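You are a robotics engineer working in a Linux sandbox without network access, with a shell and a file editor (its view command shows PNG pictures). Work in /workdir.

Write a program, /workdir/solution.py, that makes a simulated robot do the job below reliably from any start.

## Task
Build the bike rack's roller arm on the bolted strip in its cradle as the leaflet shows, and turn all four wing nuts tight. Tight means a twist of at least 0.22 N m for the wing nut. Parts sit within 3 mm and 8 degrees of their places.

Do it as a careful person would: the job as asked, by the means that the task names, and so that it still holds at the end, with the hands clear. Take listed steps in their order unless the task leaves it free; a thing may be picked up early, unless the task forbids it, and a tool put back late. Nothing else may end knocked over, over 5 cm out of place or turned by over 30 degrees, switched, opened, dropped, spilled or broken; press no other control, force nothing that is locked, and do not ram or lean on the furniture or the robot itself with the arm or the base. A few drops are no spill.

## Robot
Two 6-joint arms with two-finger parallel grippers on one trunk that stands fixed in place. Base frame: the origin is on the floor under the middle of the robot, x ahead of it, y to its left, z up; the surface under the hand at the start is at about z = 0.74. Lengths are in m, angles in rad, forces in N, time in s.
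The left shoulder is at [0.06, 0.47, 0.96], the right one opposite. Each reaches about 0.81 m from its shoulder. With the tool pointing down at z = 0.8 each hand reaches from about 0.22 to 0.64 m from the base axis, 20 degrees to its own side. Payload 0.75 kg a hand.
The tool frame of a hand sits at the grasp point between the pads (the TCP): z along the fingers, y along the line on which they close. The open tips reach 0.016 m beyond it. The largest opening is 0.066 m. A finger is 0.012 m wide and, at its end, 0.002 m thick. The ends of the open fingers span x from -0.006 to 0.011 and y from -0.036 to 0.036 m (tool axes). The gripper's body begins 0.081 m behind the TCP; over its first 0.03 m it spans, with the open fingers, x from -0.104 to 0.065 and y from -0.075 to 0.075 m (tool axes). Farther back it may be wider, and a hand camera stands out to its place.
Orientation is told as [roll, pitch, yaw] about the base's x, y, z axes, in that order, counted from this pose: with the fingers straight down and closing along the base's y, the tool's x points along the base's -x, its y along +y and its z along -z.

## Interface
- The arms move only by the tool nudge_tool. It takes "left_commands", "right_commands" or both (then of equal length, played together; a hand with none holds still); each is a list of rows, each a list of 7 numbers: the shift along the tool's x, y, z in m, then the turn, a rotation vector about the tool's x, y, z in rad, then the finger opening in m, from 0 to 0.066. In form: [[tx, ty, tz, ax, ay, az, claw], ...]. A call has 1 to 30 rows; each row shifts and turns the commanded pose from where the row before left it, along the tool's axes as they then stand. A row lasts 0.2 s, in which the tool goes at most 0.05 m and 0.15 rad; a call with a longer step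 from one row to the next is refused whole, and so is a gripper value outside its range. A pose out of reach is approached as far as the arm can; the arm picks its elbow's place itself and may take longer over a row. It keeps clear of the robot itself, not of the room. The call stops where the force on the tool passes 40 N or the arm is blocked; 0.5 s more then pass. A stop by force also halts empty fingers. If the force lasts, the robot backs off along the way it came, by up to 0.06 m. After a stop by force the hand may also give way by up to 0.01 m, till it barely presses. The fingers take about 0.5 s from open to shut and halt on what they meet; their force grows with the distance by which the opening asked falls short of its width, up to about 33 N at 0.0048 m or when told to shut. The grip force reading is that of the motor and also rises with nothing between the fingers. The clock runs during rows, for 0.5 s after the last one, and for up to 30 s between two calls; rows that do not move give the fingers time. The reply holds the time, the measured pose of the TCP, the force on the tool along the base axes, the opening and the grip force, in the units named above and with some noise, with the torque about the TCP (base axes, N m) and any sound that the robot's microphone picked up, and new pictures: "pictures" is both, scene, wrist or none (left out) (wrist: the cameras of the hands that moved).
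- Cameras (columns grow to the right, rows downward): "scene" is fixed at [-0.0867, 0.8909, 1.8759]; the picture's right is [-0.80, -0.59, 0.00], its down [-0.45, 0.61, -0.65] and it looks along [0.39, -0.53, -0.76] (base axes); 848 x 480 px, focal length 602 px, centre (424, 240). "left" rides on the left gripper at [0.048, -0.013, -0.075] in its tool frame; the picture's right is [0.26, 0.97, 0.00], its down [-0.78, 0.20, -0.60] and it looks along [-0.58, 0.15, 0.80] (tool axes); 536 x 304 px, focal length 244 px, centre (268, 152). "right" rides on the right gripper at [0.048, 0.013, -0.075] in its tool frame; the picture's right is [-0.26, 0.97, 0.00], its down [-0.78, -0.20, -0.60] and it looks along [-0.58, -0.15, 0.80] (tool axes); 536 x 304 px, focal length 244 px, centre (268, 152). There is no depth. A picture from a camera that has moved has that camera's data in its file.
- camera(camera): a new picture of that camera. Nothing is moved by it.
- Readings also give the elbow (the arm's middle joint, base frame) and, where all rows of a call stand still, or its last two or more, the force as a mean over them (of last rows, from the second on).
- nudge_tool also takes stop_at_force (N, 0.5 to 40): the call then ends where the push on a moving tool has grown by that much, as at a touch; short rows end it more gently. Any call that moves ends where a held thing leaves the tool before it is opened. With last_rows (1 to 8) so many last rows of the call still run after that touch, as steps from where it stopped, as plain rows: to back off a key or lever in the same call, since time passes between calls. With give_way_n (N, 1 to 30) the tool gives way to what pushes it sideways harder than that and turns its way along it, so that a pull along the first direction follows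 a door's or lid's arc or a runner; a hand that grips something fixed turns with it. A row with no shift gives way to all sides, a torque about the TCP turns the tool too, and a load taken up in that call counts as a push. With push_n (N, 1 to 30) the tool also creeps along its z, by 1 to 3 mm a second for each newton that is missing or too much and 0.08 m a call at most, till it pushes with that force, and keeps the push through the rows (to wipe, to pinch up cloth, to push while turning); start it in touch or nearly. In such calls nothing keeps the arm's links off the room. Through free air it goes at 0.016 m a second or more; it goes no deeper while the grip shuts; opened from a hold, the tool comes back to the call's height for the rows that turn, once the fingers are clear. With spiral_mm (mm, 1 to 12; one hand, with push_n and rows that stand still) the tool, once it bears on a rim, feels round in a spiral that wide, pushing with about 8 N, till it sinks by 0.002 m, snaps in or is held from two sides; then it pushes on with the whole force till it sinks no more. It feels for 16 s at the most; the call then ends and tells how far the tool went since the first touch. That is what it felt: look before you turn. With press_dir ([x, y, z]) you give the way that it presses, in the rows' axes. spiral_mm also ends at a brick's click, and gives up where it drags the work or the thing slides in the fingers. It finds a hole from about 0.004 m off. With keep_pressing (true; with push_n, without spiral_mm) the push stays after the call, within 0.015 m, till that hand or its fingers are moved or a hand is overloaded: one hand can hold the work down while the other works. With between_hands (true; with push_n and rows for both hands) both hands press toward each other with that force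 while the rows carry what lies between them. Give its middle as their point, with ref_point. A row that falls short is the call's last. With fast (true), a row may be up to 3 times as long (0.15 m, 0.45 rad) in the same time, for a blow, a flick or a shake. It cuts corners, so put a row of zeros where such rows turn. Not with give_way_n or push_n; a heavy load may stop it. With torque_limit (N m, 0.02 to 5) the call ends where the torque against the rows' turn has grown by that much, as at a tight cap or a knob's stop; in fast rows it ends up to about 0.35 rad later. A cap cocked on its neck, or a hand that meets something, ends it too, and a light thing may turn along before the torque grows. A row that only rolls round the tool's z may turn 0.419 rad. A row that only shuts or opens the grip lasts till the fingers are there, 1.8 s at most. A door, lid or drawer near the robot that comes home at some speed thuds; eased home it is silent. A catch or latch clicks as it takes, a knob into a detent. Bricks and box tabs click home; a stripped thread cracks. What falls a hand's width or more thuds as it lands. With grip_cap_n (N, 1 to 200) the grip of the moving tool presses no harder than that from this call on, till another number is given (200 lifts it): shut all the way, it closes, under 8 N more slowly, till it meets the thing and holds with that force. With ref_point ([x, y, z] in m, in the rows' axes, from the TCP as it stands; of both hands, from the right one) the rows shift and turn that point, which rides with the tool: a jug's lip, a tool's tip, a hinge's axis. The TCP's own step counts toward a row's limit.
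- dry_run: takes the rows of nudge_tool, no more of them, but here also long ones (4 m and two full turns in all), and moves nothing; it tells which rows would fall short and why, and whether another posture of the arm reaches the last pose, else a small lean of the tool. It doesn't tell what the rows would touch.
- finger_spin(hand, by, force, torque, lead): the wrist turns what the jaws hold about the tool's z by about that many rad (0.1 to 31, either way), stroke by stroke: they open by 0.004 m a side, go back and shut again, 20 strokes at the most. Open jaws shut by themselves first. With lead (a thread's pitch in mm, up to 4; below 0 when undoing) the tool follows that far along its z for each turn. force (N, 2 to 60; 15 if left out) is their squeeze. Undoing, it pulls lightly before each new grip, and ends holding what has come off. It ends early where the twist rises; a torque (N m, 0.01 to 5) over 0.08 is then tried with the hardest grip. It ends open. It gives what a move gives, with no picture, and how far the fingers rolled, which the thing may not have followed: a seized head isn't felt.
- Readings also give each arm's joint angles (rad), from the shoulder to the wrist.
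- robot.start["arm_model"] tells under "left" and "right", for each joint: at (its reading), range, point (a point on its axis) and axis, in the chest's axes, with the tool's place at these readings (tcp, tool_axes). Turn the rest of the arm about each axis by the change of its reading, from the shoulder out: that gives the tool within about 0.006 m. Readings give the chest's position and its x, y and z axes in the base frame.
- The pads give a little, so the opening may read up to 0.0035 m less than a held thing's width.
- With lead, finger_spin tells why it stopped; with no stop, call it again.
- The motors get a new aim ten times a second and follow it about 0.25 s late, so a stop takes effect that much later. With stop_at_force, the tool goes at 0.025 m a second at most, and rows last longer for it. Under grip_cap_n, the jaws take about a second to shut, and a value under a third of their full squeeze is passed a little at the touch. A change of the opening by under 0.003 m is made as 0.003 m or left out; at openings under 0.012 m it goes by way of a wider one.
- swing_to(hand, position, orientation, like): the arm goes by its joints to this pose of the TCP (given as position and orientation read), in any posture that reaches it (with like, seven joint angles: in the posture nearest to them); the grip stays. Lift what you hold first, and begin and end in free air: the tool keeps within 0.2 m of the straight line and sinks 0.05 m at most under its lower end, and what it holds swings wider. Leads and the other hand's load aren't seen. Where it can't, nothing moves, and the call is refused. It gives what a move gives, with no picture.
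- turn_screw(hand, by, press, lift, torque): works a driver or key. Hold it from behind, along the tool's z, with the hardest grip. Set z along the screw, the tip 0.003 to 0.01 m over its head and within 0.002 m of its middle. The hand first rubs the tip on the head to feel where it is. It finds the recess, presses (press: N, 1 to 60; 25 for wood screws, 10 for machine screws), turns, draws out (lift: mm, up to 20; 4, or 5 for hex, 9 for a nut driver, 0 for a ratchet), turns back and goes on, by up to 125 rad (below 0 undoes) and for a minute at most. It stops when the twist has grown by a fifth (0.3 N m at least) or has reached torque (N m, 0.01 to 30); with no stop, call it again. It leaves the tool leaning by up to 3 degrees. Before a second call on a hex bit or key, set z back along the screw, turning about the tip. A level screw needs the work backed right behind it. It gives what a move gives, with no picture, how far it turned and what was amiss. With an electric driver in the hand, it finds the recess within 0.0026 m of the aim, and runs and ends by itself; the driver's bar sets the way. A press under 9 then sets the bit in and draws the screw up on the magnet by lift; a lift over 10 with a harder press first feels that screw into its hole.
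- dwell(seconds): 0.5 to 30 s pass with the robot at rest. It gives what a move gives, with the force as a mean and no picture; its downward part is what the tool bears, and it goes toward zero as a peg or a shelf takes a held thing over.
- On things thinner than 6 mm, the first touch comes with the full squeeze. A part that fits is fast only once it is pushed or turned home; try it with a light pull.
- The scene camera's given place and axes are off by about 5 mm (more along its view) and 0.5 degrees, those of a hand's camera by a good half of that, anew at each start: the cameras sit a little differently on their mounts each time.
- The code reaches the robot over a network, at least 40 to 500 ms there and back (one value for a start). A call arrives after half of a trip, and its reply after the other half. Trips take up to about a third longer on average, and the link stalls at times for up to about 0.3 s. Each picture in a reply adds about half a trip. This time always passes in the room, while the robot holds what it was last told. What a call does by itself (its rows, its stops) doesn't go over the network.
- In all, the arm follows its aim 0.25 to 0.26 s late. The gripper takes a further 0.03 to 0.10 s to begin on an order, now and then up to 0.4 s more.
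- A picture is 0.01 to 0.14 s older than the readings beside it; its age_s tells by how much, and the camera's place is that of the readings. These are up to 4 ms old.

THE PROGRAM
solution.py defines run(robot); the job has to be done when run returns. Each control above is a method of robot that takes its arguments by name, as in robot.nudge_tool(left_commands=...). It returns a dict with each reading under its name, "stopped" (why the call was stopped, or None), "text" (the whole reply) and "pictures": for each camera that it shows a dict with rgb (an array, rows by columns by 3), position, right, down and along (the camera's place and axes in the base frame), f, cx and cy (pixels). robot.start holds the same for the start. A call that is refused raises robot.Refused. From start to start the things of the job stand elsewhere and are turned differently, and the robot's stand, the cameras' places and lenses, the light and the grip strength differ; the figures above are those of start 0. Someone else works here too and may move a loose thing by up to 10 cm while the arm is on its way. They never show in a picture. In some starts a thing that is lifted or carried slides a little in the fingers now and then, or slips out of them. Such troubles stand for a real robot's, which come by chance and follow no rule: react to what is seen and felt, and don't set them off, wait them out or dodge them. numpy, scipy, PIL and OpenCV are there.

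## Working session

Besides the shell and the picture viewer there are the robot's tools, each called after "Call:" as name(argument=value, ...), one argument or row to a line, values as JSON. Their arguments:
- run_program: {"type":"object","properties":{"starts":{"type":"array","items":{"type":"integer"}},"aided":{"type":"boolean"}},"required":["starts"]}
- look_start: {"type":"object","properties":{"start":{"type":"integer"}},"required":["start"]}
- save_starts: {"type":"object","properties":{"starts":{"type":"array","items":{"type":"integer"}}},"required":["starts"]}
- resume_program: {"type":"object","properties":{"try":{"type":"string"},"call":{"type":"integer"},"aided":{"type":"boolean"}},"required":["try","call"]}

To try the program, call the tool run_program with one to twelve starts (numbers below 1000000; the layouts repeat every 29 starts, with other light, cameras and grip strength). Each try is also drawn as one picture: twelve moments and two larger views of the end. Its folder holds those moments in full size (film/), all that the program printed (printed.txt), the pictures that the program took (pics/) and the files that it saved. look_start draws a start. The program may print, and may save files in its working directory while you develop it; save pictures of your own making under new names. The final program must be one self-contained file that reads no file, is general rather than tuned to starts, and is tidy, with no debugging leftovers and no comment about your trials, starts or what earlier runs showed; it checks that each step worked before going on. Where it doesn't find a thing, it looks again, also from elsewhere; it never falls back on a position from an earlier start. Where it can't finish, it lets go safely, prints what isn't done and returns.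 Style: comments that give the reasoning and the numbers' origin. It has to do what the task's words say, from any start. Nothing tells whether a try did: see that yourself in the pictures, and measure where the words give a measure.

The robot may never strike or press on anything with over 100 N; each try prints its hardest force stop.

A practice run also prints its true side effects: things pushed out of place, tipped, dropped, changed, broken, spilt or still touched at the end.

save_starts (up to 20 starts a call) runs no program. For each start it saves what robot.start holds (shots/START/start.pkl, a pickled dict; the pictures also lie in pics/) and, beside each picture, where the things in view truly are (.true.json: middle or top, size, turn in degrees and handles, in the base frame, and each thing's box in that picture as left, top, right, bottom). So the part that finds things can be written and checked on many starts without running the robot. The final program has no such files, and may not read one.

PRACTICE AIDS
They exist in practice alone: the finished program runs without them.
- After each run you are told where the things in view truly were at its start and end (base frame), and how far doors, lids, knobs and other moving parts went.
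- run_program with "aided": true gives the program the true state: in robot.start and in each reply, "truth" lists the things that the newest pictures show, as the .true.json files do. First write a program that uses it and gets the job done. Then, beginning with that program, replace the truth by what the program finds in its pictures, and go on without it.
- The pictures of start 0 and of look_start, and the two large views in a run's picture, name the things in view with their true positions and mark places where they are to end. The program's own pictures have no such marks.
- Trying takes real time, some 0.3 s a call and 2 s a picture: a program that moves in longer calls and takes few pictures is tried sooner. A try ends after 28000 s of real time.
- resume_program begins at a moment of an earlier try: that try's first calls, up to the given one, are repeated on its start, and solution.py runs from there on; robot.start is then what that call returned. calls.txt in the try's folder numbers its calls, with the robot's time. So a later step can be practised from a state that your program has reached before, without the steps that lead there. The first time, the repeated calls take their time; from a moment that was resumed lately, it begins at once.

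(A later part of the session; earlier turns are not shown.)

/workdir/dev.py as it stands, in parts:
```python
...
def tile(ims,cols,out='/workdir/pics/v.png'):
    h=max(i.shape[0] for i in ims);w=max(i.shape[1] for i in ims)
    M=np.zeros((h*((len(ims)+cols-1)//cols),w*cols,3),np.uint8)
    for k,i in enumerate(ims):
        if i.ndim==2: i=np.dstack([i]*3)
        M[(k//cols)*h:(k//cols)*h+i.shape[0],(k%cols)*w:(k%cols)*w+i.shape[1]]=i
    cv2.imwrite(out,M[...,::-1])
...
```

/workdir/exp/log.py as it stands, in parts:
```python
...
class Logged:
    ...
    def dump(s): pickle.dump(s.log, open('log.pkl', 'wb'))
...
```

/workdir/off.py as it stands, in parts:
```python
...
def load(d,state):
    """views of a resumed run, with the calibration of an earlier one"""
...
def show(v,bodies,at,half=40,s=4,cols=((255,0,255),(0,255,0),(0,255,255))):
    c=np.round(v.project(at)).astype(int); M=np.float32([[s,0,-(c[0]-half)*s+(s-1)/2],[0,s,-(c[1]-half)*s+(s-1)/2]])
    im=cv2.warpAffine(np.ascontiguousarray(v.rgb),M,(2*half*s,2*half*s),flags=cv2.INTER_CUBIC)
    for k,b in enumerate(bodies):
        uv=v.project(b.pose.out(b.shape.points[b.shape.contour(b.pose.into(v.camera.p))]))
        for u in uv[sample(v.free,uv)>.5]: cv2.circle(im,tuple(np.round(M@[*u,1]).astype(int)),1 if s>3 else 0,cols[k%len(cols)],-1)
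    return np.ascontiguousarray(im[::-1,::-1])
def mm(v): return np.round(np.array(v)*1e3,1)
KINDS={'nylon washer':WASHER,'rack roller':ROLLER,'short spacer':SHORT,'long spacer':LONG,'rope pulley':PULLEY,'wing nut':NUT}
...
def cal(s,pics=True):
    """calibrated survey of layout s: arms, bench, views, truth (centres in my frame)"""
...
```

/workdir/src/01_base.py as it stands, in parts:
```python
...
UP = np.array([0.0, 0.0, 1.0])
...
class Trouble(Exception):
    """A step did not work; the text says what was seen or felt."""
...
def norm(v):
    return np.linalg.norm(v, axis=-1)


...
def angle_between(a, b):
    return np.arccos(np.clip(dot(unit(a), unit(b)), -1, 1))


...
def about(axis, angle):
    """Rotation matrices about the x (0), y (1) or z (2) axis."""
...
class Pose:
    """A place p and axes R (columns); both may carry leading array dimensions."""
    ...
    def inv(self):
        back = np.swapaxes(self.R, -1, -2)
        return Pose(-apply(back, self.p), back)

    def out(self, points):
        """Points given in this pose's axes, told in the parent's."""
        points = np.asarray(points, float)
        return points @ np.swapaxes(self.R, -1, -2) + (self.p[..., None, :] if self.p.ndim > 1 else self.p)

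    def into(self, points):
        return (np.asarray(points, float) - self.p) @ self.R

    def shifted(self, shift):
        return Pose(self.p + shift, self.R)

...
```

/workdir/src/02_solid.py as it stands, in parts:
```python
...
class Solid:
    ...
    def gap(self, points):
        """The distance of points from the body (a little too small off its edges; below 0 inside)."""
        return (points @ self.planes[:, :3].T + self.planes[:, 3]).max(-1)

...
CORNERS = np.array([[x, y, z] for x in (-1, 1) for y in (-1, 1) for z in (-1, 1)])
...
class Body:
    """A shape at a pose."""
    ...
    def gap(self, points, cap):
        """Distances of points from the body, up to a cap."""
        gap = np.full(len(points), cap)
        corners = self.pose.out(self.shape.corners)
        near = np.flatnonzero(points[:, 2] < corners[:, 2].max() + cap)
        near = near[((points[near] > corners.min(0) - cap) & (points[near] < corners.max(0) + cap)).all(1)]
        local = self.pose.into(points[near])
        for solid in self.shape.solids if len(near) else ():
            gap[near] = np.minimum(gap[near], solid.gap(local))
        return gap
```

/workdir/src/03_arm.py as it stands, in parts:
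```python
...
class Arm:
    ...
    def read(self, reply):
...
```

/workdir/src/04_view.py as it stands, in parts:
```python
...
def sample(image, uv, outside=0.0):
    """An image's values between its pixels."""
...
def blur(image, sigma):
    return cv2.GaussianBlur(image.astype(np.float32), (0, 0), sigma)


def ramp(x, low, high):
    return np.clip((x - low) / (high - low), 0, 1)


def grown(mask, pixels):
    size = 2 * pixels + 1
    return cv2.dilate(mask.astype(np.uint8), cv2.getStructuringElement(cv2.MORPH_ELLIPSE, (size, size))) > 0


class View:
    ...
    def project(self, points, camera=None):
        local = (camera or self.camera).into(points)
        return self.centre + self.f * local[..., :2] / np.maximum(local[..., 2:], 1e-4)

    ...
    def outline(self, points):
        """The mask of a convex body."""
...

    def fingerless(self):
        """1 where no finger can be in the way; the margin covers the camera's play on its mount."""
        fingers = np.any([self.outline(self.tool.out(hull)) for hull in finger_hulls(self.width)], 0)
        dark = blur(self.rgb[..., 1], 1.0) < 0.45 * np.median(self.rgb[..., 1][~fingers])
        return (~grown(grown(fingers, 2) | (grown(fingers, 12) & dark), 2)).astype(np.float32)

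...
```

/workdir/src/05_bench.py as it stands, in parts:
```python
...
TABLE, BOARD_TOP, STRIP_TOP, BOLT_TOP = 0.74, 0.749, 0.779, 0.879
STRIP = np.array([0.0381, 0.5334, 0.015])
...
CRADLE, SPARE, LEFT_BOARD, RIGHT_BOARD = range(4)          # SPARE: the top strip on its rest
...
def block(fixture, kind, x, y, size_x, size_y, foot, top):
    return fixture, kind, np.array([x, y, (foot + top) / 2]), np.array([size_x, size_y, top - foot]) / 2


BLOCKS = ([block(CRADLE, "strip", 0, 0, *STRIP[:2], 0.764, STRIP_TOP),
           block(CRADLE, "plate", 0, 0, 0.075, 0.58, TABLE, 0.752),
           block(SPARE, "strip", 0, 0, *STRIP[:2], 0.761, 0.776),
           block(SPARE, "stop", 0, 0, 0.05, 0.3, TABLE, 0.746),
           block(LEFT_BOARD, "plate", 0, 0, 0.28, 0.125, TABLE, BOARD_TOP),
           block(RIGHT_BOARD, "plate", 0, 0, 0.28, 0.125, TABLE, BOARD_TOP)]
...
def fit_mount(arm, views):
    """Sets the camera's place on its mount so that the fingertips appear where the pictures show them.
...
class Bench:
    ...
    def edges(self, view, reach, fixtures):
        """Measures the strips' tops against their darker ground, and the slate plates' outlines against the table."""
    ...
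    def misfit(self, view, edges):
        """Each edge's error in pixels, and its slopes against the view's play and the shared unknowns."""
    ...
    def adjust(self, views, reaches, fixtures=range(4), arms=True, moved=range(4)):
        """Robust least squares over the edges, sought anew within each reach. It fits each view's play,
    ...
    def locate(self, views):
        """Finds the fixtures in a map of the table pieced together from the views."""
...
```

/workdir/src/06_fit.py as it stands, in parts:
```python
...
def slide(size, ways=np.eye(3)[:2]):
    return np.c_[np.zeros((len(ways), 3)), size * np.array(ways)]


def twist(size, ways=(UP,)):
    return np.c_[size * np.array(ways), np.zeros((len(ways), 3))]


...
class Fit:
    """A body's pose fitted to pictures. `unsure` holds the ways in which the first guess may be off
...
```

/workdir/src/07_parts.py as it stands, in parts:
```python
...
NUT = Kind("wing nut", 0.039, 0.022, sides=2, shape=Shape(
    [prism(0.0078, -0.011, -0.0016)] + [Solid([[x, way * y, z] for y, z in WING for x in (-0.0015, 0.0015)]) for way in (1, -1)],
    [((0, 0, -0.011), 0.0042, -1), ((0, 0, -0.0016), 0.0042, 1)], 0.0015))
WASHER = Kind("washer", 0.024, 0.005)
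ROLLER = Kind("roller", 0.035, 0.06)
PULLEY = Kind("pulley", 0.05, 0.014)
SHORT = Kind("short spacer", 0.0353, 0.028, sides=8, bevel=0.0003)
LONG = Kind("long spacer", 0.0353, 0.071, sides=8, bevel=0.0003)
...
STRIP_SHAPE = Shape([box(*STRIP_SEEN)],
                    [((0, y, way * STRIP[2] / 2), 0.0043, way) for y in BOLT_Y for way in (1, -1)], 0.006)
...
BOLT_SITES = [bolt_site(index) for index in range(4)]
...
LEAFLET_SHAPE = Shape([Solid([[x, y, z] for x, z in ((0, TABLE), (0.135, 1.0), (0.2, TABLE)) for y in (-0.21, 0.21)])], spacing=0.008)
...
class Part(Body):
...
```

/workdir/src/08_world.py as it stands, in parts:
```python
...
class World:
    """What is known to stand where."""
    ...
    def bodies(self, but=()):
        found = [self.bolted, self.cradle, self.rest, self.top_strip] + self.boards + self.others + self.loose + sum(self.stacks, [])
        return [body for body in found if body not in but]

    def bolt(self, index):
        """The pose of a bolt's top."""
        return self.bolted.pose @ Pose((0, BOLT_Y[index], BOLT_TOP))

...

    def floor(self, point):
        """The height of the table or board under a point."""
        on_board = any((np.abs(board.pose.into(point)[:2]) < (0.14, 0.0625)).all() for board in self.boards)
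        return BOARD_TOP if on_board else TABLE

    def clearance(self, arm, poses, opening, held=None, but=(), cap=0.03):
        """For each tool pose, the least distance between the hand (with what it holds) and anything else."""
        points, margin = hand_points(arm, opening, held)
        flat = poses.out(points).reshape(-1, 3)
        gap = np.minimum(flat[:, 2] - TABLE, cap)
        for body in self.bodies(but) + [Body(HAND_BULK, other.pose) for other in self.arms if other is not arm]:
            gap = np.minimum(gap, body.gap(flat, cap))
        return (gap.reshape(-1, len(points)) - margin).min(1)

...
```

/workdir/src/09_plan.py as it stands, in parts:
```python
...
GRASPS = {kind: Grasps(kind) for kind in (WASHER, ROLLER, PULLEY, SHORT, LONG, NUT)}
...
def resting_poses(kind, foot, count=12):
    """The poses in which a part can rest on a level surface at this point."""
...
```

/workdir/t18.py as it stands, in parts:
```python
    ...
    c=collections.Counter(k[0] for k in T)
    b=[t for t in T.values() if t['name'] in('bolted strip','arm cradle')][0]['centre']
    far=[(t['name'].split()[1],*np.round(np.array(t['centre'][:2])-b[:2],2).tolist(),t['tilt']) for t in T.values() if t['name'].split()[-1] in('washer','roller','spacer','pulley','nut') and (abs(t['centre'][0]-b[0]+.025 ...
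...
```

```bash
cd /workdir && cat > src/10_find.py <<'E'


# ---------------------------------------------------------------- finding things

def evidence(view, kind):
    """How much each pixel looks like this kind of part. The limits are those of the parts' tints against the
    table's in many pictures: nylon and steel are grey, plywood is striped, the roller yellower, the pulley red."""
    if kind is PULLEY:
        return ramp(-view.green, 0.1, 0.25)
    if kind is ROLLER:
        return ramp(view.green, 0.003, 0.022) * ramp(-view.blue, -0.3, -0.18)
    busy = ramp(blur(norm(np.dstack(np.gradient(np.log(blur(view.rgb, 0.5).mean(2) + 6)))), 1.5), 0.025, 0.07)
    if kind is WASHER:
        return ramp(view.light, 0.1, 0.35) * ramp(view.blue, 0.38, 0.5) * ramp(-view.blue, -0.85, -0.75)
    if kind is NUT:
        return np.maximum(busy, ramp(view.light, 0.1, 0.35)) * ramp(view.blue, 0.28, 0.45) * ramp(-view.blue, -0.85, -0.74)
    return busy * ramp(-view.blue, -0.5, -0.38) * ramp(view.green, -0.08, -0.04)


def interior(kind):
    """Points that fill a part, short of its faces."""
    points = np.random.default_rng(0).uniform(-1, 1, (6000, 3)) * np.abs(kind.shape.corners).max(0)
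    return points[np.min([solid.gap(points) for solid in kind.shape.solids], 0) < -0.0008][:60]


INTERIORS = {kind: interior(kind) for kind in GRASPS}


def guesses(kind, foot):
    """The poses in which a part may be met over a point of a board or of the table."""
    poses = resting_poses(kind, foot)
    yaws = about(2, np.arange(12) * np.pi / 6)
    if kind is NUT:         # on the side of its hub and one wing, or with its wings down over a board's edge
        poses += [Pose(foot + 0.0078 * UP, yaw @ about(1, np.pi / 2) @ about(2, roll)) for yaw in yaws for roll in (-0.33, 0.33)]
        poses += [Pose(foot + 0.0095 * UP, yaw @ about(1, 2.4)) for yaw in yaws]
    if kind in (WASHER, PULLEY):        # on a peg's collar
        poses += [poses[0].shifted(0.008 * UP)]
    if kind in (SHORT, PULLEY):         # leaning on a peg or on a board's edge
        poses += [Pose(poses[0].p + 0.006 * UP, yaw @ about(1, 0.35)) for yaw in yaws[::2]]
    if kind is SHORT:
        poses += [Pose(foot + kind.width / 2 * UP, yaw @ about(0, np.pi / 2)) for yaw in yaws[:6]]
    return poses


class Search:
    """Finds loose parts in some views: first by their colours, where all views agree, then by their edges."""

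    def __init__(self, world, views):
        self.world, self.views = world, views
        self.evidence = functools.cache(lambda view, kind: evidence(view, kind).astype(np.float32))
        fixed = [body for body in world.bodies() if body not in world.boards + world.loose]
        self.open = {}
        for view in views:
            covered = np.any([view.covers(body) for body in fixed], 0)
            rims = np.any([view.outline(board.pose.out(board.shape.solids[0].corners)) for board in world.boards], 0)
            self.open[view] = view.free * ~grown(covered, 3) * np.where(grown(rims, 2) & grown(~rims, 2), 0.2, 1).astype(np.float32)

    def agreement(self, kind, points, views):
        """The mean evidence for points; near views count most, and what few views see counts less."""
        total = weights = 0
        for view in views:
            uv = view.project(points)
            weight = sample(self.open[view], uv) * np.minimum((0.33 / norm(points - view.camera.p)) ** 3, 1.5)
            total, weights = total + weight * sample(self.evidence(view, kind), uv), weights + weight
        return total / (weights + 0.15)

    def spots(self, kind, middle, reach):
        """Places that may hold such a part, the likeliest first."""
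        step = 0.004
        cells = np.stack(np.meshgrid(*[np.arange(-r, r, step) for r in reach], 0.0, indexing="ij"), -1)[:, :, 0] + [*middle[:2], 0]
        height = 0.753 if kind is NUT else 0.757 if kind.length < 0.02 else 0.762
        score = blur(self.agreement(kind, cells + height * UP, self.views), 0.2 * kind.width / step)
        peaks = (score > 0.2) & (score >= cv2.dilate(score, np.ones((7, 7), np.uint8)))
        return cells[peaks][np.argsort(-score[peaks])] + height * UP

    def nearest(self, point, count=5):
        seen = [view for view in self.views if sample(self.open[view], view.project(point + 0.01 * CORNERS)).mean() > 0.5]
        return sorted(seen, key=lambda view: norm(view.camera.p - point))[:count]

    def judge(self, kind, fit, views):
        """From 0 to 1: edges along the contour, the right colour inside, and resting on something."""
        colour = self.agreement(kind, fit.pose.out(INTERIORS[kind]), views).mean()
        skin = fit.pose.out(kind.skin)
        under = (skin[:, 2] - self.world.floor(skin)).min()
        return fit.share * ramp(colour, 0.15, 0.65) ** 0.5 * (1 - 0.5 * ramp(-under, 0.002, 0.008) - 0.5 * ramp(under, 0.009, 0.02))

    def part_at(self, kind, spot, others):
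        """The part of this kind that best explains the views round a spot."""
        views = self.nearest(spot)
        if not views:
            return None
        foot = np.r_[spot[:2], self.world.floor(spot)]
        shifts = np.array([[x, y, 0] for x in np.linspace(-1, 1, 9) for y in np.linspace(-1, 1, 9)]) * 0.45 * kind.shape.radius
        starts = []
        for pose in guesses(kind, foot):
            fill = self.agreement(kind, pose.out(INTERIORS[kind]) + shifts[:, None], views).mean(1)
            starts.append((fill.max(), pose.shifted(shifts[fill.argmax()])))
        starts.sort(key=lambda start: -start[0])
        unsure = [slide(0.003), slide(0.002, [UP]), twist(0.16), twist(0.12, np.eye(3)[:2])]
        fits = [Fit(Part(kind, pose), views, unsure, others, 500, 1) for _, pose in starts[:20 if kind is NUT else 7]]
        fits.sort(key=lambda fit: -self.judge(kind, fit, views))
        fits = [Fit(Part(kind, fit.pose), views, [0.6 * way for way in unsure], others, 500, 2) for fit in fits[:3]]
        best = max(fits, key=lambda fit: self.judge(kind, fit, views))
        part = Part(kind, best.pose)
        part.score = self.judge(kind, best, views)
        return part

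    def parts(self, wanted, middle, reach, known=()):
        """Up to the wanted number of each kind. Those that are easiest to tell come first; each then hides what is behind it."""
        found = []
        for kinds in ((PULLEY,), (WASHER,), (ROLLER, LONG, SHORT), (NUT,)):
            taken, rivals = list(known) + found, []
            for kind in kinds:
                spots = [spot for spot in self.spots(kind, middle, reach) if all(part.gap(spot[None], 1)[0] > 0.003 for part in taken)]
                rivals += [self.part_at(kind, spot, taken) for spot in spots[:wanted[kind] + 4 if wanted[kind] else 0]]
            for part in sorted(filter(None, rivals), key=lambda part: -part.score):
                inside = part.pose.out(INTERIORS[part.kind])
                apart = all((other.gap(inside, 1) < 0).mean() < 0.1 and norm(other.pose.p - part.pose.p) > 0.015 for other in list(known) + found)
                if part.score > 0.3 and apart and sum(other.kind is part.kind for other in found) < wanted[part.kind]:
                    found.append(part)
        return found


def find_leaflet(world, views):
    """The leaflet's stand, from its white face against the table in front of it and beside it."""
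    white = [blur(ramp(view.light, 0.1, 0.35) * ramp(view.blue, 0.3, 0.45), 2) for view in views]
    face = [[0.52 * h, y, TABLE + h] for h in (0.012, 0.05, 0.1) for y in np.linspace(-0.2, 0.2, 7)]
    ground = [[-0.012, y, TABLE] for y in np.linspace(-0.2, 0.2, 7)] + [[0.52 * h, y, TABLE + h] for h in (0.012, 0.05, 0.1) for y in (-0.225, 0.225)]

    def contrast(places):
        points = Pose(places * [1, 1, 0], about(2, places[:, 2])).out(face + ground)
        total = weights = 0
        for view, image in zip(views, white):
            uv = view.project(points)
            total, weights = total + sample(image * view.free, uv), weights + sample(view.free, uv)
        mean = total / (weights + 0.3)
        return mean[:, :len(face)].mean(1) - mean[:, len(face):].mean(1)

    place = world.bench.places[CRADLE] + [0.25, 0, 0]
    for span in ([0.15, 0.4, 0.45], [0.03, 0.05, 0.1]):
        places = place + np.stack(np.meshgrid(*[np.linspace(-s, s, 17) for s in span]), -1).reshape(-1, 3)
        score = contrast(places)
        place = places[score.argmax()]
    if score.max() < 0.25:
        raise Trouble("the leaflet is not to be seen")
    return Body(LEAFLET_SHAPE, Pose(place * [1, 1, 0], about(2, place[2])))
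E
python3 - <<'E'
s=open('/workdir/src/04_view.py').read()
s=s.replace('''    def fingerless(self):''','''    def covers(self, body):
        return np.any([self.outline(body.pose.out(solid.corners)) for solid in body.shape.solids], 0)

    def fingerless(self):''')
open('/workdir/src/04_view.py','w').write(s)
s=open('/workdir/src/08_world.py').read()
a=s.index("    def floor(self, point)"); b=s.index("    def clearance")
s=s[:a]+'''    def floor(self, points):
        """The height of the table or board under points."""
        on_board = np.any([(np.abs(board.pose.into(points)[..., :2]) < (0.14, 0.0625)).all(-1) for board in self.boards], 0)
        return np.where(on_board, BOARD_TOP, TABLE)

'''+s[b:]
open('/workdir/src/08_world.py','w').write(s)
E
cat > t24.py <<'E'
from off import *
import sys
NEED={WASHER:4,ROLLER:2,SHORT:2,PULLEY:1,LONG:1,NUT:4}
for s in map(int,sys.argv[1:]):
    arms,B,V,T=cal(s); W=World(arms,B); t0=time.time()
    lf=find_leaflet(W,V); W.others.append(lf); t1=time.time()
    S=Search(W,V); P=S.parts(NEED,B.places[0],(.3,.7)); msg=[]
    R=pickle.load(open('cache/ref%d.pkl'%s,'rb')); used=set(); lo=1
    for n,p,r,sh,ti in R:
        k=KINDS[n]; c=[x for x in P if x.kind is k and norm(x.pose.p-p)<.015]
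        if not c: msg.append(f'MISS {k.name}@{p[:2].round(2)} t{ti}'); continue
        c=c[0]; used.add(c); a=np.degrees(angle_between(c.pose.z,r[:,2])); a=a if k is NUT else min(a,180-a); lo=min(lo,c.score)
        if norm(c.pose.p-p)>.0035 or a>12: msg.append(f'{k.name}@{p[:2].round(2)} t{ti} d{mm(norm(c.pose.p-p))} a{a:.0f} s{c.score:.2f}/{sh:.2f}')
    msg+=[f'FALSE {x.kind.name}@{x.pose.p[:2].round(2)} {x.score:.2f}' for x in P if x not in used]
    pickle.dump(([(x.kind.name,x.pose.p,x.pose.R,x.score) for x in P],(lf.pose.p,lf.pose.R)),open('cache/found%d.pkl'%s,'wb'))
    print(s,f'{t1-t0:.0f}+{time.time()-t1:.0f}s lo {lo:.2f} leaf',(lf.pose.out([.0965,0,0])-[*B.places[0,:2],0])[:2].round(3),round(np.degrees(np.arctan2(lf.pose.R[1,0],lf.pose.R[0,0]))),'; '.join(msg),flush=True)
E
cat > par.sh <<'E'
#!/bin/bash
# par.sh script starts... : two processes
export OMP_NUM_THREADS=1 OPENBLAS_NUM_THREADS=1; s=$1; shift; a=(); b=(); i=0
for x in "$@"; do if ((i++%2)); then b+=($x); else a+=($x); fi; done
python3 $s ${a[@]} > /tmp/a.txt 2>&1 & python3 $s ${b[@]} > /tmp/b.txt 2>&1; wait; cat /tmp/a.txt /tmp/b.txt
E
chmod +x par.sh; ./par.sh t24.py 0 2 15 28
```

```text
0 1+7s lo 0.84 leaf [ 0.294 -0.095] 3 MISS roller@[0.41 0.37] t0; MISS washer@[0.46 0.49] t0; MISS washer@[0.46 0.56] t0; MISS short spacer@[0.4  0.44] t16; MISS roller@[ 0.69 -0.19] t90; MISS washer@[ 0.46 -0.23] t0; MISS short spacer@[ 0.53 -0.2 ] t0; MISS long spacer@[0.69 0.53] t90; MISS wing nut@[0.54 0.55] t90; MISS wing nut@[0.37 0.6 ] t90; MISS wing nut@[ 0.4  -0.19] t90; MISS wing nut@[ 0.36 -0.28] t90; MISS washer@[ 0.46 -0.29] t0
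15 1+7s lo 0.88 leaf [ 0.282 -0.035] 5 MISS roller@[0.54 0.27] t0; MISS short spacer@[0.41 0.18] t0; MISS roller@[ 0.61 -0.51] t0; MISS washer@[ 0.46 -0.43] t0; MISS washer@[ 0.46 -0.49] t0; MISS short spacer@[ 0.53 -0.43] t0; MISS long spacer@[0.56 0.35] t0; MISS wing nut@[0.36 0.29] t90; MISS wing nut@[0.36 0.37] t90; MISS wing nut@[ 0.62 -0.41] t90; MISS wing nut@[ 0.36 -0.45] t90; MISS washer@[0.46 0.27] t0; MISS washer@[0.46 0.34] t0
2 1+7s lo 0.79 leaf [0.308 0.067] 6 MISS roller@[0.57 0.42] t0; MISS washer@[0.41 0.43] t0; MISS washer@[0.41 0.5 ] t0; MISS short spacer@[0.48 0.43] t0; MISS roller@[ 0.58 -0.27] t0; MISS washer@[ 0.41 -0.28] t0; MISS washer@[ 0.41 -0.35] t0; MISS short spacer@[ 0.48 -0.28] t0; MISS long spacer@[0.49 0.51] t0; MISS wing nut@[0.29 0.49] t117; MISS wing nut@[0.36 0.52] t90; MISS wing nut@[ 0.36 -0.25] t76; MISS wing nut@[ 0.33 -0.32] t90
28 2+7s lo 0.84 leaf [0.286 0.078] 5 MISS roller@[0.53 0.27] t0; MISS washer@[0.46 0.3 ] t0; MISS washer@[0.46 0.36] t0; MISS short spacer@[0.4 0.2] t0; MISS roller@[ 0.64 -0.45] t0; MISS washer@[ 0.48 -0.43] t0; MISS washer@[ 0.48 -0.49] t0; MISS short spacer@[ 0.55 -0.46] t0; MISS long spacer@[0.58 0.36] t0; MISS wing nut@[0.36 0.35] t90; MISS wing nut@[0.52 0.38] t90; MISS wing nut@[ 0.43 -0.44] t90; MISS wing nut@[ 0.36 -0.41] t130
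```

```bash
cd /workdir && sed -i 's/gap = np.full(len(points), cap)/gap = np.full(len(points), float(cap))/' src/02_solid.py && time ./par.sh t24.py $(seq 0 28)
```

```text
0 1+20s lo 0.50 leaf [ 0.294 -0.095] 3 MISS wing nut@[0.37 0.6 ] t90; MISS wing nut@[ 0.4  -0.19] t90; FALSE wing nut@[ 0.66 -0.15] 0.36
2 2+19s lo 0.62 leaf [0.308 0.067] 6 
4 1+19s lo 0.57 leaf [0.311 0.057] -11 washer@[0.46 0.55] t0 d8.6 a3 s0.85/0.34; washer@[ 0.47 -0.21] t0 d8.5 a5 s0.90/0.30; washer@[ 0.47 -0.28] t0 d8.4 a4 s0.86/0.32; MISS wing nut@[ 0.66 -0.3 ] t90; FALSE wing nut@[ 0.66 -0.14] 0.47
6 1+24s lo 0.52 leaf [0.294 0.129] -5 
8 1+25s lo 0.67 leaf [0.301 0.085] -1 MISS wing nut@[ 0.36 -0.53] t117; FALSE wing nut@[ 0.25 -0.66] 0.37
10 1+28s lo 0.45 leaf [ 0.316 -0.071] -5 wing nut@[ 0.4  -0.29] t135 d6.9 a141 s0.45/0.59
12 2+30s lo 0.58 leaf [ 0.316 -0.027] 17 MISS wing nut@[ 0.64 -0.33] t89
14 2+24s lo 0.54 leaf [ 0.305 -0.03 ] -3 MISS wing nut@[ 0.38 -0.34] t0; MISS wing nut@[ 0.41 -0.48] t90
16 1+26s lo 0.52 leaf [ 0.286 -0.012] 4 
18 2+24s lo 0.58 leaf [ 0.309 -0.077] 2 MISS wing nut@[0.41 0.6 ] t90; FALSE wing nut@[ 0.24 -0.47] 0.36
20 2+23s lo 0.66 leaf [0.283 0.068] -4 MISS roller@[0.39 0.42] t0; FALSE roller@[ 0.32 -0.56] 0.35
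22 2+18s lo 0.62 leaf [ 0.309 -0.015] -5 MISS roller@[ 0.55 -0.28] t0; MISS wing nut@[0.33 0.55] t93; MISS wing nut@[ 0.33 -0.39] t90; MISS wing nut@[ 0.59 -0.27] t129; FALSE roller@[ 0.34 -0.62] 0.35; FALSE wing nut@[0.6  0.31] 0.37
24 1+19s lo 0.44 leaf [0.313 0.021] 2 wing nut@[0.26 0.48] t90 d6.1 a40 s0.44/0.62; MISS wing nut@[ 0.34 -0.33] t89
26 1+21s lo 0.48 leaf [0.309 0.042] 3 
28 1+16s lo 0.64 leaf [0.286 0.078] 5 MISS short spacer@[0.4 0.2] t0; MISS wing nut@[ 0.36 -0.41] t130; FALSE short spacer@[ 0.25 -0.67] 0.73
1 1+18s lo 0.65 leaf [ 0.318 -0.009] -13 MISS wing nut@[0.31 0.35] t140
3 1+18s lo 0.39 leaf [ 0.313 -0.027] 2 long spacer@[0.67 0.54] t90 d3.9 a4 s0.39/0.50; MISS wing nut@[ 0.36 -0.44] t90
5 1+21s lo 0.65 leaf [ 0.305 -0.02 ] -1 
7 1+24s lo 0.54 leaf [ 0.304 -0.026] 11 
9 1+26s lo 0.57 leaf [0.313 0.053] -2 MISS wing nut@[ 0.4  -0.39] t90; FALSE wing nut@[ 0.22 -0.52] 0.56
11 2+26s lo 0.60 leaf [0.309 0.029] -5 MISS wing nut@[ 0.36 -0.48] t90; FALSE wing nut@[ 0.24 -0.68] 0.71
13 1+25s lo 0.50 leaf [0.286 0.068] 7 MISS wing nut@[0.24 0.25] t90; MISS wing nut@[ 0.25 -0.61] t85; FALSE wing nut@[ 0.14 -0.77] 0.63; FALSE wing nut@[0.56 0.06] 0.39
15 2+23s lo 0.64 leaf [ 0.282 -0.035] 5 
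17 2+23s lo 0.53 leaf [0.316 0.032] -3 MISS wing nut@[ 0.35 -0.32] t90
19 1+25s lo 0.60 leaf [0.301 0.012] -4 
21 2+28s lo 0.63 leaf [0.307 0.051] -10 
23 2+21s lo 0.51 leaf [0.313 0.063] -3 
25 1+21s lo 0.55 leaf [0.307 0.007] 12 MISS wing nut@[0.34 0.47] t91
27 1+22s lo 0.55 leaf [ 0.314 -0.022] -13 roller@[0.33 0.35] t0 d12.8 a1 s0.65/0.33; MISS washer@[0.35 0.45] t0; MISS washer@[0.35 0.52] t0; MISS short spacer@[0.42 0.42] t0; MISS roller@[ 0.52 -0.28] t0; MISS washer@[ 0.36 -0.26] t0; MISS washer@[ 0.36 -0.33] t0; short spacer@[ 0.44 -0.23] t23 d13.1 a52 s0.81/0.43; MISS long spacer@[0.27 0.42] t0; wing nut@[0.42 0.53] t90 d13.6 a144 s0.70/0.32; wing nut@[0.25 0.54] t90 d11.3 a63 s0.55/0.33; wing nut@[ 0.46 -0.28] t90 d12.3 a53 s0.75/0.28; MISS wing nut@[ 0.47 -0.33] t90; MISS pulley@[ 0.55 -0.34] t13; FALSE pulley@[ 0.55 -0.36] 0.89; FALSE washer@[ 0.36 -0.28] 0.89; FALSE washer@[ 0.36 -0.34] 0.87; FALSE washer@[0.36 0.5 ] 0.87; FALSE washer@[0.36 0.44] 0.84; FALSE short spacer@[0.42 0.41] 0.83; FALSE roller@[ 0.52 -0.3 ] 0.78; FALSE long spacer@[0.29 0.41] 0.65; FALSE wing nut@[ 0.47 -0.34] 0.72
real	6m10.080s
user	11m44.336s
sys	0m11.604s
```

```bash
cd /workdir && cat > t25.py <<'E'
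from off import *
import sys
ims=[]
for arg in sys.argv[1:]:
    s,kn,x,y=arg.split(','); arms,B,V,T=cal(int(s)); W=World(arms,B); k=globals()[kn]
    R=pickle.load(open('cache/ref%s.pkl'%s,'rb')); r=min(R,key=lambda r:norm(r[1][:2]-[float(x),float(y)]))
    S=Search(W,V); vs=S.nearest(r[1],4); row=[]
    for v in vs:
        row.append(show(v,[],r[1],24,3)); o=v.rgb; v.rgb=np.dstack([(evidence(v,k)*255).astype(np.uint8)]*2+[(S.open[v]*120).astype(np.uint8)]); row.append(show(v,[],r[1],24,3)); v.rgb=o
    ims+=row+[row[0]*0]*(8-len(row)); print(arg,S.agreement(k,Pose(r[1],r[2]).out(INTERIORS[k]),vs).mean().round(2),[round(norm(v.camera.p-r[1]),2) for v in vs])
tile(ims,8)
E
python3 t25.py 0,NUT,.37,.6 12,NUT,.64,-.33 14,NUT,.38,-.34 22,NUT,.33,-.39 20,ROLLER,.39,.42 22,ROLLER,.55,-.28 ; python3 - <<'E'
import os; os.chdir('/workdir')
from off import *
for s in (4,27):
    arms,B,V,T=cal(s,False); print(B.places,[(t['name'],t['true']) for t in T if 'board' in t['name'] or 'strip' in t['name']])
E
```

```text
0,NUT,.37,.6 0.81 [np.float64(0.32), np.float64(0.35), np.float64(0.35), np.float64(0.55)]
12,NUT,.64,-.33 0.83 [np.float64(0.3), np.float64(0.33), np.float64(0.36), np.float64(0.44)]
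14,NUT,.38,-.34 0.8 [np.float64(0.28), np.float64(0.29), np.float64(0.41), np.float64(0.41)]
22,NUT,.33,-.39 0.72 [np.float64(0.32), np.float64(0.34), np.float64(0.36), np.float64(0.4)]
20,ROLLER,.39,.42 0.73 [np.float64(0.26), np.float64(0.36), np.float64(0.37), np.float64(0.41)]
22,ROLLER,.55,-.28 0.81 [np.float64(0.26), np.float64(0.3), np.float64(0.31), np.float64(0.32)]
[[ 0.5197  0.1384  0.0079]
 [ 0.6215  0.1046  0.0515]
 [ 0.4894  0.5287  0.0087]
 [ 0.503  -0.256  -0.034 ]] [('top strip', [0.623, 0.107, 0.768]), ('left peg board', [0.495, 0.52, 0.751]), ('bolted strip', [0.52, 0.13, 0.823]), ('right peg board', [0.502, -0.252, 0.752])]
[[ 0.4194  0.0798 -0.0079]
 [ 0.5187  0.1737  0.03  ]
 [ 0.3955  0.4708 -0.0075]
 [ 0.3898 -0.3109 -0.0102]] [('top strip', [0.523, 0.116, 0.768]), ('bolted strip', [0.42, 0.08, 0.823]), ('left peg board', [0.395, 0.47, 0.751]), ('right peg board', [0.395, -0.31, 0.752])]
```

View /workdir/pics/v.png

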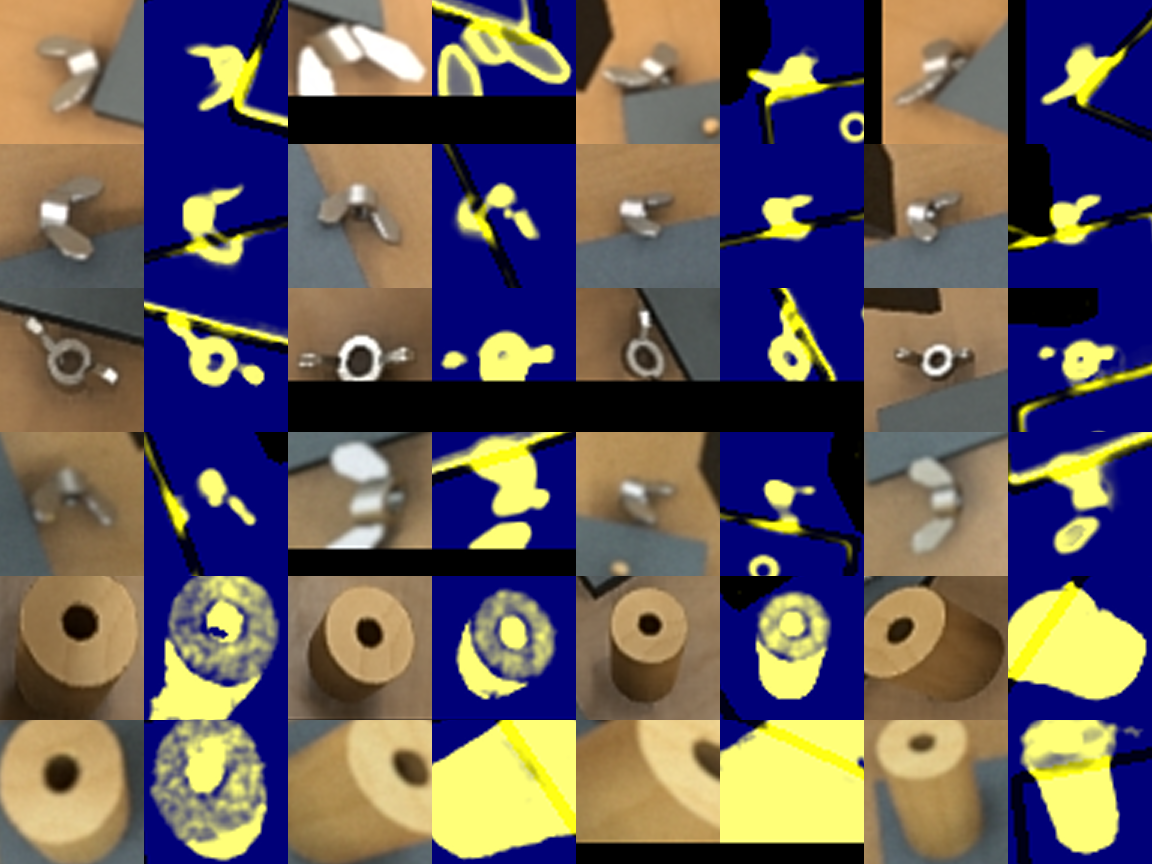

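```bash
cd /workdir && cat > t26.py <<'E'
from off import *
import sys
def err(B,T):
    names={'bolted strip':0,'top strip':1,'left peg board':2,'right peg board':3}
    P=np.zeros((4,2))
    for t in T:
        if t['name'] in names: P[names[t['name']]]=t['true'][:2]
    G=Pose((*B.places[0,:2],0),about(2,B.places[0,2]))@Pose((*P[0],0)).inv()
    return mm(B.places[1:,:2]-G.out(np.c_[P[1:],[0]*3])[:,:2]).ravel()
for s in map(int,sys.argv[1:]):
    arms,B,V,T=cal(s); e0=err(B,T); old=B.places.copy(); B.locate(V); e1=mm(B.places-old)[:,:2].ravel(); B.adjust(V,(5,3,2),arms=False)
    W=World(arms,B); vs=[v for v in V if abs(v.camera.p[1]-B.places[1,1])<.35]
    sh=[Fit(Body(STRIP_SHAPE,W.top_strip.pose@Pose(R=about(2,a))),vs,[slide(.002)],[W.bolted]).share for a in(0,np.pi)]
    print(s,e0,np.abs(e1).max(),err(B,T)[:2],np.round(sh,2),flush=True)
E
./par.sh t26.py $(seq 0 28)
```

```text
0 [-2.1 -0.4 -2.   0.6 -2.1 -0.6] 4.4 [-2.1 -0.4] [0.81 0.76]
2 [-2.3  0.  -1.7  1.  -1.8 -0.1] 3.1 [-2.3  0.1] [0.82 0.78]
4 [ -1.4 -11.6  -2.2   0.6  -1.7 -12.2] 9.4 [-1.9 -0.8] [0.75 0.71]
6 [-1.3 -0.8 -2.   0.7 -2.  -0.9] 3.1 [-1.3 -0.8] [0.83 0.81]
8 [-1.5  0.3 -1.6  0.5 -2.  -1.1] 1.3 [-1.5  0.3] [0.86 0.85]
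10 [-1.4 -0.3 -1.9  0.7 -2.1 -0.6] 3.2 [-1.5 -0.4] [0.83 0.8 ]
12 [-2.   0.1 -2.3  0.8 -1.8 -0.4] 2.5 [-2.   0.1] [0.84 0.79]
14 [-1.7  0.3 -1.4  0.8 -2.2 -1. ] 3.3 [-1.7  0.3] [0.86 0.85]
16 [-1.5  0.  -2.   1.  -1.6 -0.3] 2.9 [-1.5  0. ] [0.86 0.82]
18 [-1.7 -0.2 -2.3  1.  -1.8 -0.2] 2.2 [-1.7 -0.2] [0.86 0.83]
20 [-1.3 -0.5 -2.   1.  -1.7 -0.5] 2.2 [-1.3 -0.5] [0.86 0.82]
22 [-1.8  0.3 -2.2  0.7 -1.5 -0.5] 2.5 [-1.8  0.3] [0.83 0.8 ]
24 [-1.7  0.2 -1.4  1.4 -1.3 -0.6] 2.6 [-1.7  0.2] [0.85 0.82]
26 [-2.4 -0.1 -2.4  1.2 -2.6 -0.7] 1.8 [-2.4 -0.1] [0.86 0.81]
28 [-2.  -0.2 -1.8  0.2 -2.  -1.1] 3.7 [-2.  -0.2] [0.88 0.86]
1 [-1.6 -0.7 -1.6  1.  -1.8 -0.9] 3.3 [-1.6 -0.7] [0.85 0.82]
3 [-1.6  0.8 -1.9  1.4 -2.  -0.6] 4.0 [-1.6  0.5] [0.85 0.82]
5 [-2.3 -0.2 -1.6  0.6 -2.1 -0.6] 2.1 [-2.3 -0.1] [0.86 0.84]
7 [-1.9 -0.  -2.2  0.9 -1.7 -0.8] 3.3 [-1.9  0. ] [0.81 0.77]
9 [-1.5  1.  -1.4  1.5 -1.6 -0.6] 2.1 [-1.5  1. ] [0.87 0.84]
11 [-2.1 -0.5 -1.5  0.  -2.5 -1.7] 2.1 [-2.1 -0.6] [0.85 0.84]
13 [-2.1  0.4 -1.5  0.8 -1.9 -0.7] 2.8 [-2.1  0.4] [0.83 0.8 ]
15 [-1.4  0.  -2.   0.2 -2.4 -0.8] 3.3 [-1.4  0. ] [0.87 0.86]
17 [-1.3  0.2 -2.2  0.8 -1.6 -0.5] 2.3 [-1.3  0.2] [0.83 0.8 ]
19 [-1.9 -0.5 -1.9  0.8 -1.6 -0.5] 3.0 [-1.9 -0.5] [0.87 0.82]
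21 [-2.1 -0.8 -2.2  0.9 -2.  -1.4] 2.9 [-2.1 -0.8] [0.86 0.81]
23 [-2.1  0.3 -1.5  0.9 -2.2 -0.8] 2.1 [-2.1  0.3] [0.82 0.8 ]
25 [-1.6 -0.4 -1.9  0.5 -2.  -0.5] 3.5 [-1.6 -0.4] [0.84 0.81]
27 [-4.  58.8 -2.   0.8 -1.5 -0.9] 59.7 [-2.1  0.3] [0.82 0.8 ]
```

```bash
cd /workdir && cat > t27.py <<'E'
from off import *
import collections
D=collections.defaultdict(list); F=[]
for s in (1,2,3,5):
    arms,B,V,T=cal(s); W=World(arms,B)
    for v in V:
        E=B.edges(v,3,range(4)); e,_,_=B.misfit(v,E)
        for r,x in zip(E,e):
            half=[b[3] for b in BLOCKS if b[0]==r[0] and b[1]==('plate' if r[1] else 'strip')][0]; k=np.argmax(np.abs(r[2:4])/half[:2])
            D[(int(r[0]),'plate' if r[1] else 'strip','xy'[k]+('+' if r[2+k]>0 else '-'),round(r[4],3))].append(x)
    for i in (0,3):
        b=W.bolt(i); vs=sorted(V,key=lambda v:norm(v.camera.p-b.p))[:8]
        f=Fit(Body(BOLT_SITES[i],b),vs,[slide(.003),slide(.002,[UP]),twist(.006)]); print(s,i,mm(f.pose.p-b.p),round(f.share,2),end='; ')
    print([ (t['name'],t['size'],t['true']) for t in T if t['name'] in('arm cradle','bolted strip')])
for k in sorted(D):
    if len(D[k])>100: print(k,len(D[k]),np.median(D[k]).round(2),end=' | ')
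E
python3 t27.py
```

```text
1 0 [-0.3 -0.7  1.1] 0.67; 1 3 [-0.5  1.   1.4] 0.61; [('bolted strip', [0.533, 0.038, 0.119], [0.47, 0.03, 0.823])]
2 0 [-0.3 -0.5  1.3] 0.64; 2 3 [-0.1  0.9  0.7] 0.57; [('bolted strip', [0.533, 0.038, 0.119], [0.47, 0.08, 0.823]), ('arm cradle', [0.58, 0.075, 0.04], [0.47, 0.08, 0.76])]
3 0 [-0.5  0.   1.5] 0.65; 3 3 [-0.2  0.9  0.9] 0.62; [('bolted strip', [0.533, 0.038, 0.119], [0.52, 0.03, 0.823]), ('arm cradle', [0.58, 0.075, 0.04], [0.52, 0.03, 0.76])]
5 0 [-0.3 -0.8  1. ] 0.63; 5 3 [-0.2  0.6  0.8] 0.64; [('bolted strip', [0.533, 0.038, 0.119], [0.52, -0.07, 0.823]), ('arm cradle', [0.58, 0.075, 0.04], [0.52, -0.07, 0.76])]
(0, 'plate', 'x+', np.float64(0.752)) 2743 -0.7 | (0, 'plate', 'x-', np.float64(0.74)) 3104 -0.08 | (0, 'plate', 'x-', np.float64(0.752)) 522 -0.23 | (0, 'plate', 'y+', np.float64(0.74)) 237 0.13 | (0, 'plate', 'y+', np.float64(0.752)) 108 -1.33 | (0, 'plate', 'y-', np.float64(0.74)) 104 0.42 | (0, 'plate', 'y-', np.float64(0.752)) 167 -0.98 | (0, 'strip', 'x+', np.float64(0.779)) 3547 -0.09 | (0, 'strip', 'x-', np.float64(0.779)) 4056 -0.09 | (0, 'strip', 'y+', np.float64(0.779)) 268 0.13 | (0, 'strip', 'y-', np.float64(0.779)) 278 0.29 | (1, 'strip', 'x+', np.float64(0.776)) 3875 0.1 | (1, 'strip', 'x-', np.float64(0.776)) 3778 0.09 | (1, 'strip', 'y+', np.float64(0.776)) 345 -0.14 | (1, 'strip', 'y-', np.float64(0.776)) 264 -0.14 | (2, 'plate', 'x+', np.float64(0.749)) 779 0.07 | (2, 'plate', 'x-', np.float64(0.74)) 243 0.01 | (2, 'plate', 'x-', np.float64(0.749)) 289 0.13 | (2, 'plate', 'y+', np.float64(0.74)) 439 0.07 | (2, 'plate', 'y+', np.float64(0.749)) 1192 0.12 | (2, 'plate', 'y-', np.float64(0.74)) 833 0.1 | (2, 'plate', 'y-', np.float64(0.749)) 1027 0.09 | (3, 'plate', 'x+', np.float64(0.749)) 755 0.08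 | (3, 'plate', 'x-', np.float64(0.74)) 248 0.04 | (3, 'plate', 'x-', np.float64(0.749)) 275 0.09 | (3, 'plate', 'y+', np.float64(0.74)) 909 0.07 | (3, 'plate', 'y+', np.float64(0.749)) 966 0.15 | (3, 'plate', 'y-', np.float64(0.74)) 438 0.08 | (3, 'plate', 'y-', np.float64(0.749)) 1090 0.16 | 
```

```bash
cd /workdir && cat > t28.py <<'E'
from off import *
import sys
exec(open('t26.py').read().split('for s in')[0].split('import sys')[1])
for s in map(int,sys.argv[1:]):
  for pt,st in((.752,.779),(.754,.779),(.756,.779),(.754,.7805)):
    arms,B,V,T=cal(s)
    for a in arms: B.mounts[a]=fit_mount(a,[v for v in V if v.arm is a][:6])
    B.blocks[1]=block(CRADLE,'plate',0,0,.075,.58,TABLE,pt); B.blocks[0]=block(CRADLE,'strip',0,0,*STRIP[:2],.764,st)
    sh=B.adjust(V,(4,3,2)); W=World(arms,B); m=[]
    for i in (0,3):
        b=W.bolt(i); vs=sorted(V,key=lambda v:norm(v.camera.p-b.p))[:8]
        f=Fit(Body(BOLT_SITES[i],b),vs,[slide(.003),slide(.002,[UP]),twist(.006)]); m+=[mm(f.pose.p-b.p)]
    print(s,pt,st,round(sh,3),err(B,T),*m,flush=True)
E
./par.sh t28.py 1 2
```

```text
1 0.752 0.779 0.95 [-1.7 -0.7 -1.7  0.9 -1.8 -0.9] [-0.3 -0.7  1.1] [-0.4  1.   1.4]
1 0.754 0.779 0.959 [-1.7 -0.7 -1.6  0.7 -1.8 -0.8] [-0.3 -0.7  1. ] [-0.4  1.1  1.2]
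1 0.756 0.779 0.977 [-1.6 -0.6 -1.3  0.3 -1.5 -0.4] [-0.3 -0.6  1. ] [-0.3  1.2  1. ]
1 0.754 0.7805 0.963 [-1.2 -0.6 -1.3  1.  -1.5 -0.8] [-0.  -0.5  1.6] [-0.2  0.8  1.9]
2 0.752 0.779 0.955 [-2.4  0.1 -1.7  1.  -1.9 -0.1] [-0.3 -0.5  1.3] [-0.1  0.9  0.7]
2 0.754 0.779 0.96 [-2.3  0.  -1.6  0.8 -1.8  0. ] [-0.3 -0.6  1.2] [-0.2  0.9  0.8]
2 0.756 0.779 0.965 [-2.2 -0.1 -1.2  0.4 -1.5  0.3] [-0.3 -0.6  1.1] [-0.1  0.9  0.6]
2 0.754 0.7805 0.961 [-1.9  0.1 -1.4  1.  -1.6 -0.1] [-0.1 -0.4  1.9] [-0.1  0.6  1.8]
```

```bash
cd /workdir && python3 - <<'E'
import pickle,glob
seen=set()
for d in sorted(glob.glob('runs/00[89]*')+glob.glob('runs/01[0-6]*')):
    try: L=pickle.load(open(d+'/log.pkl','rb'))
    except Exception: continue
    for n,k,r in L:
        for t in r.get('truth',[]):
            if t['name'] in('nylon washer','rack roller','short spacer') and abs(t['centre'][0]-.47)<.004 and abs(t['centre'][1]-.03)<.25 and t['centre'][2]<.83:
                key=(t['name'],tuple(t['centre']),t['tilt'],tuple(t.get('foot_top_z',())))
                if key not in seen: seen.add(key); print(d,key)
E
sed -i 's/for pt,st in(.*/for pt,st in((.756,.781),(.756,.783),(.758,.781),(.758,.783)):/' t28.py; ./par.sh t28.py 1 2
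```

```text
runs/009_start1 ('nylon washer', (0.473, 0.271, 0.809), 1, (0.806, 0.811))
runs/009_start1 ('nylon washer', (0.468, 0.271, 0.813), 12, (0.807, 0.819))
1 0.756 0.781 0.973 [-1.1 -0.6 -1.1  0.8 -1.3 -0.7] [ 0.1 -0.4  1.8] [-0.1  1.   1.9]
1 0.756 0.783 0.969 [-0.5 -0.6 -0.8  1.  -1.  -0.8] [ 0.3 -0.2  3.2] [0.1 0.7 3.4]
1 0.758 0.781 0.992 [-1.  -0.5 -0.7  0.4 -1.  -0.4] [ 0.  -0.3  1.8] [-0.1  0.6  1.9]
1 0.758 0.783 0.991 [-0.4 -0.6 -0.5  0.7 -0.8 -0.7] [ 0.3 -0.2  3.1] [0.2 0.5 3.2]
2 0.756 0.781 0.968 [-1.7  0.  -1.1  0.8 -1.4  0.1] [-0.  -0.3  2. ] [0.  0.7 2.1]
2 0.756 0.783 0.965 [-0.9  0.1 -0.9  1.1 -1.  -0.2] [ 0.3 -0.1  3.3] [0.2 0.5 3.6]
2 0.758 0.781 0.978 [-1.5 -0.1 -0.7  0.3 -1.   0.2] [ 0.  -0.2  2. ] [0.  0.4 2. ]
2 0.758 0.783 0.98 [-0.8  0.  -0.6  0.7 -0.8 -0.1] [ 0.3 -0.1  3.2] [0.2 0.3 3.4]
```

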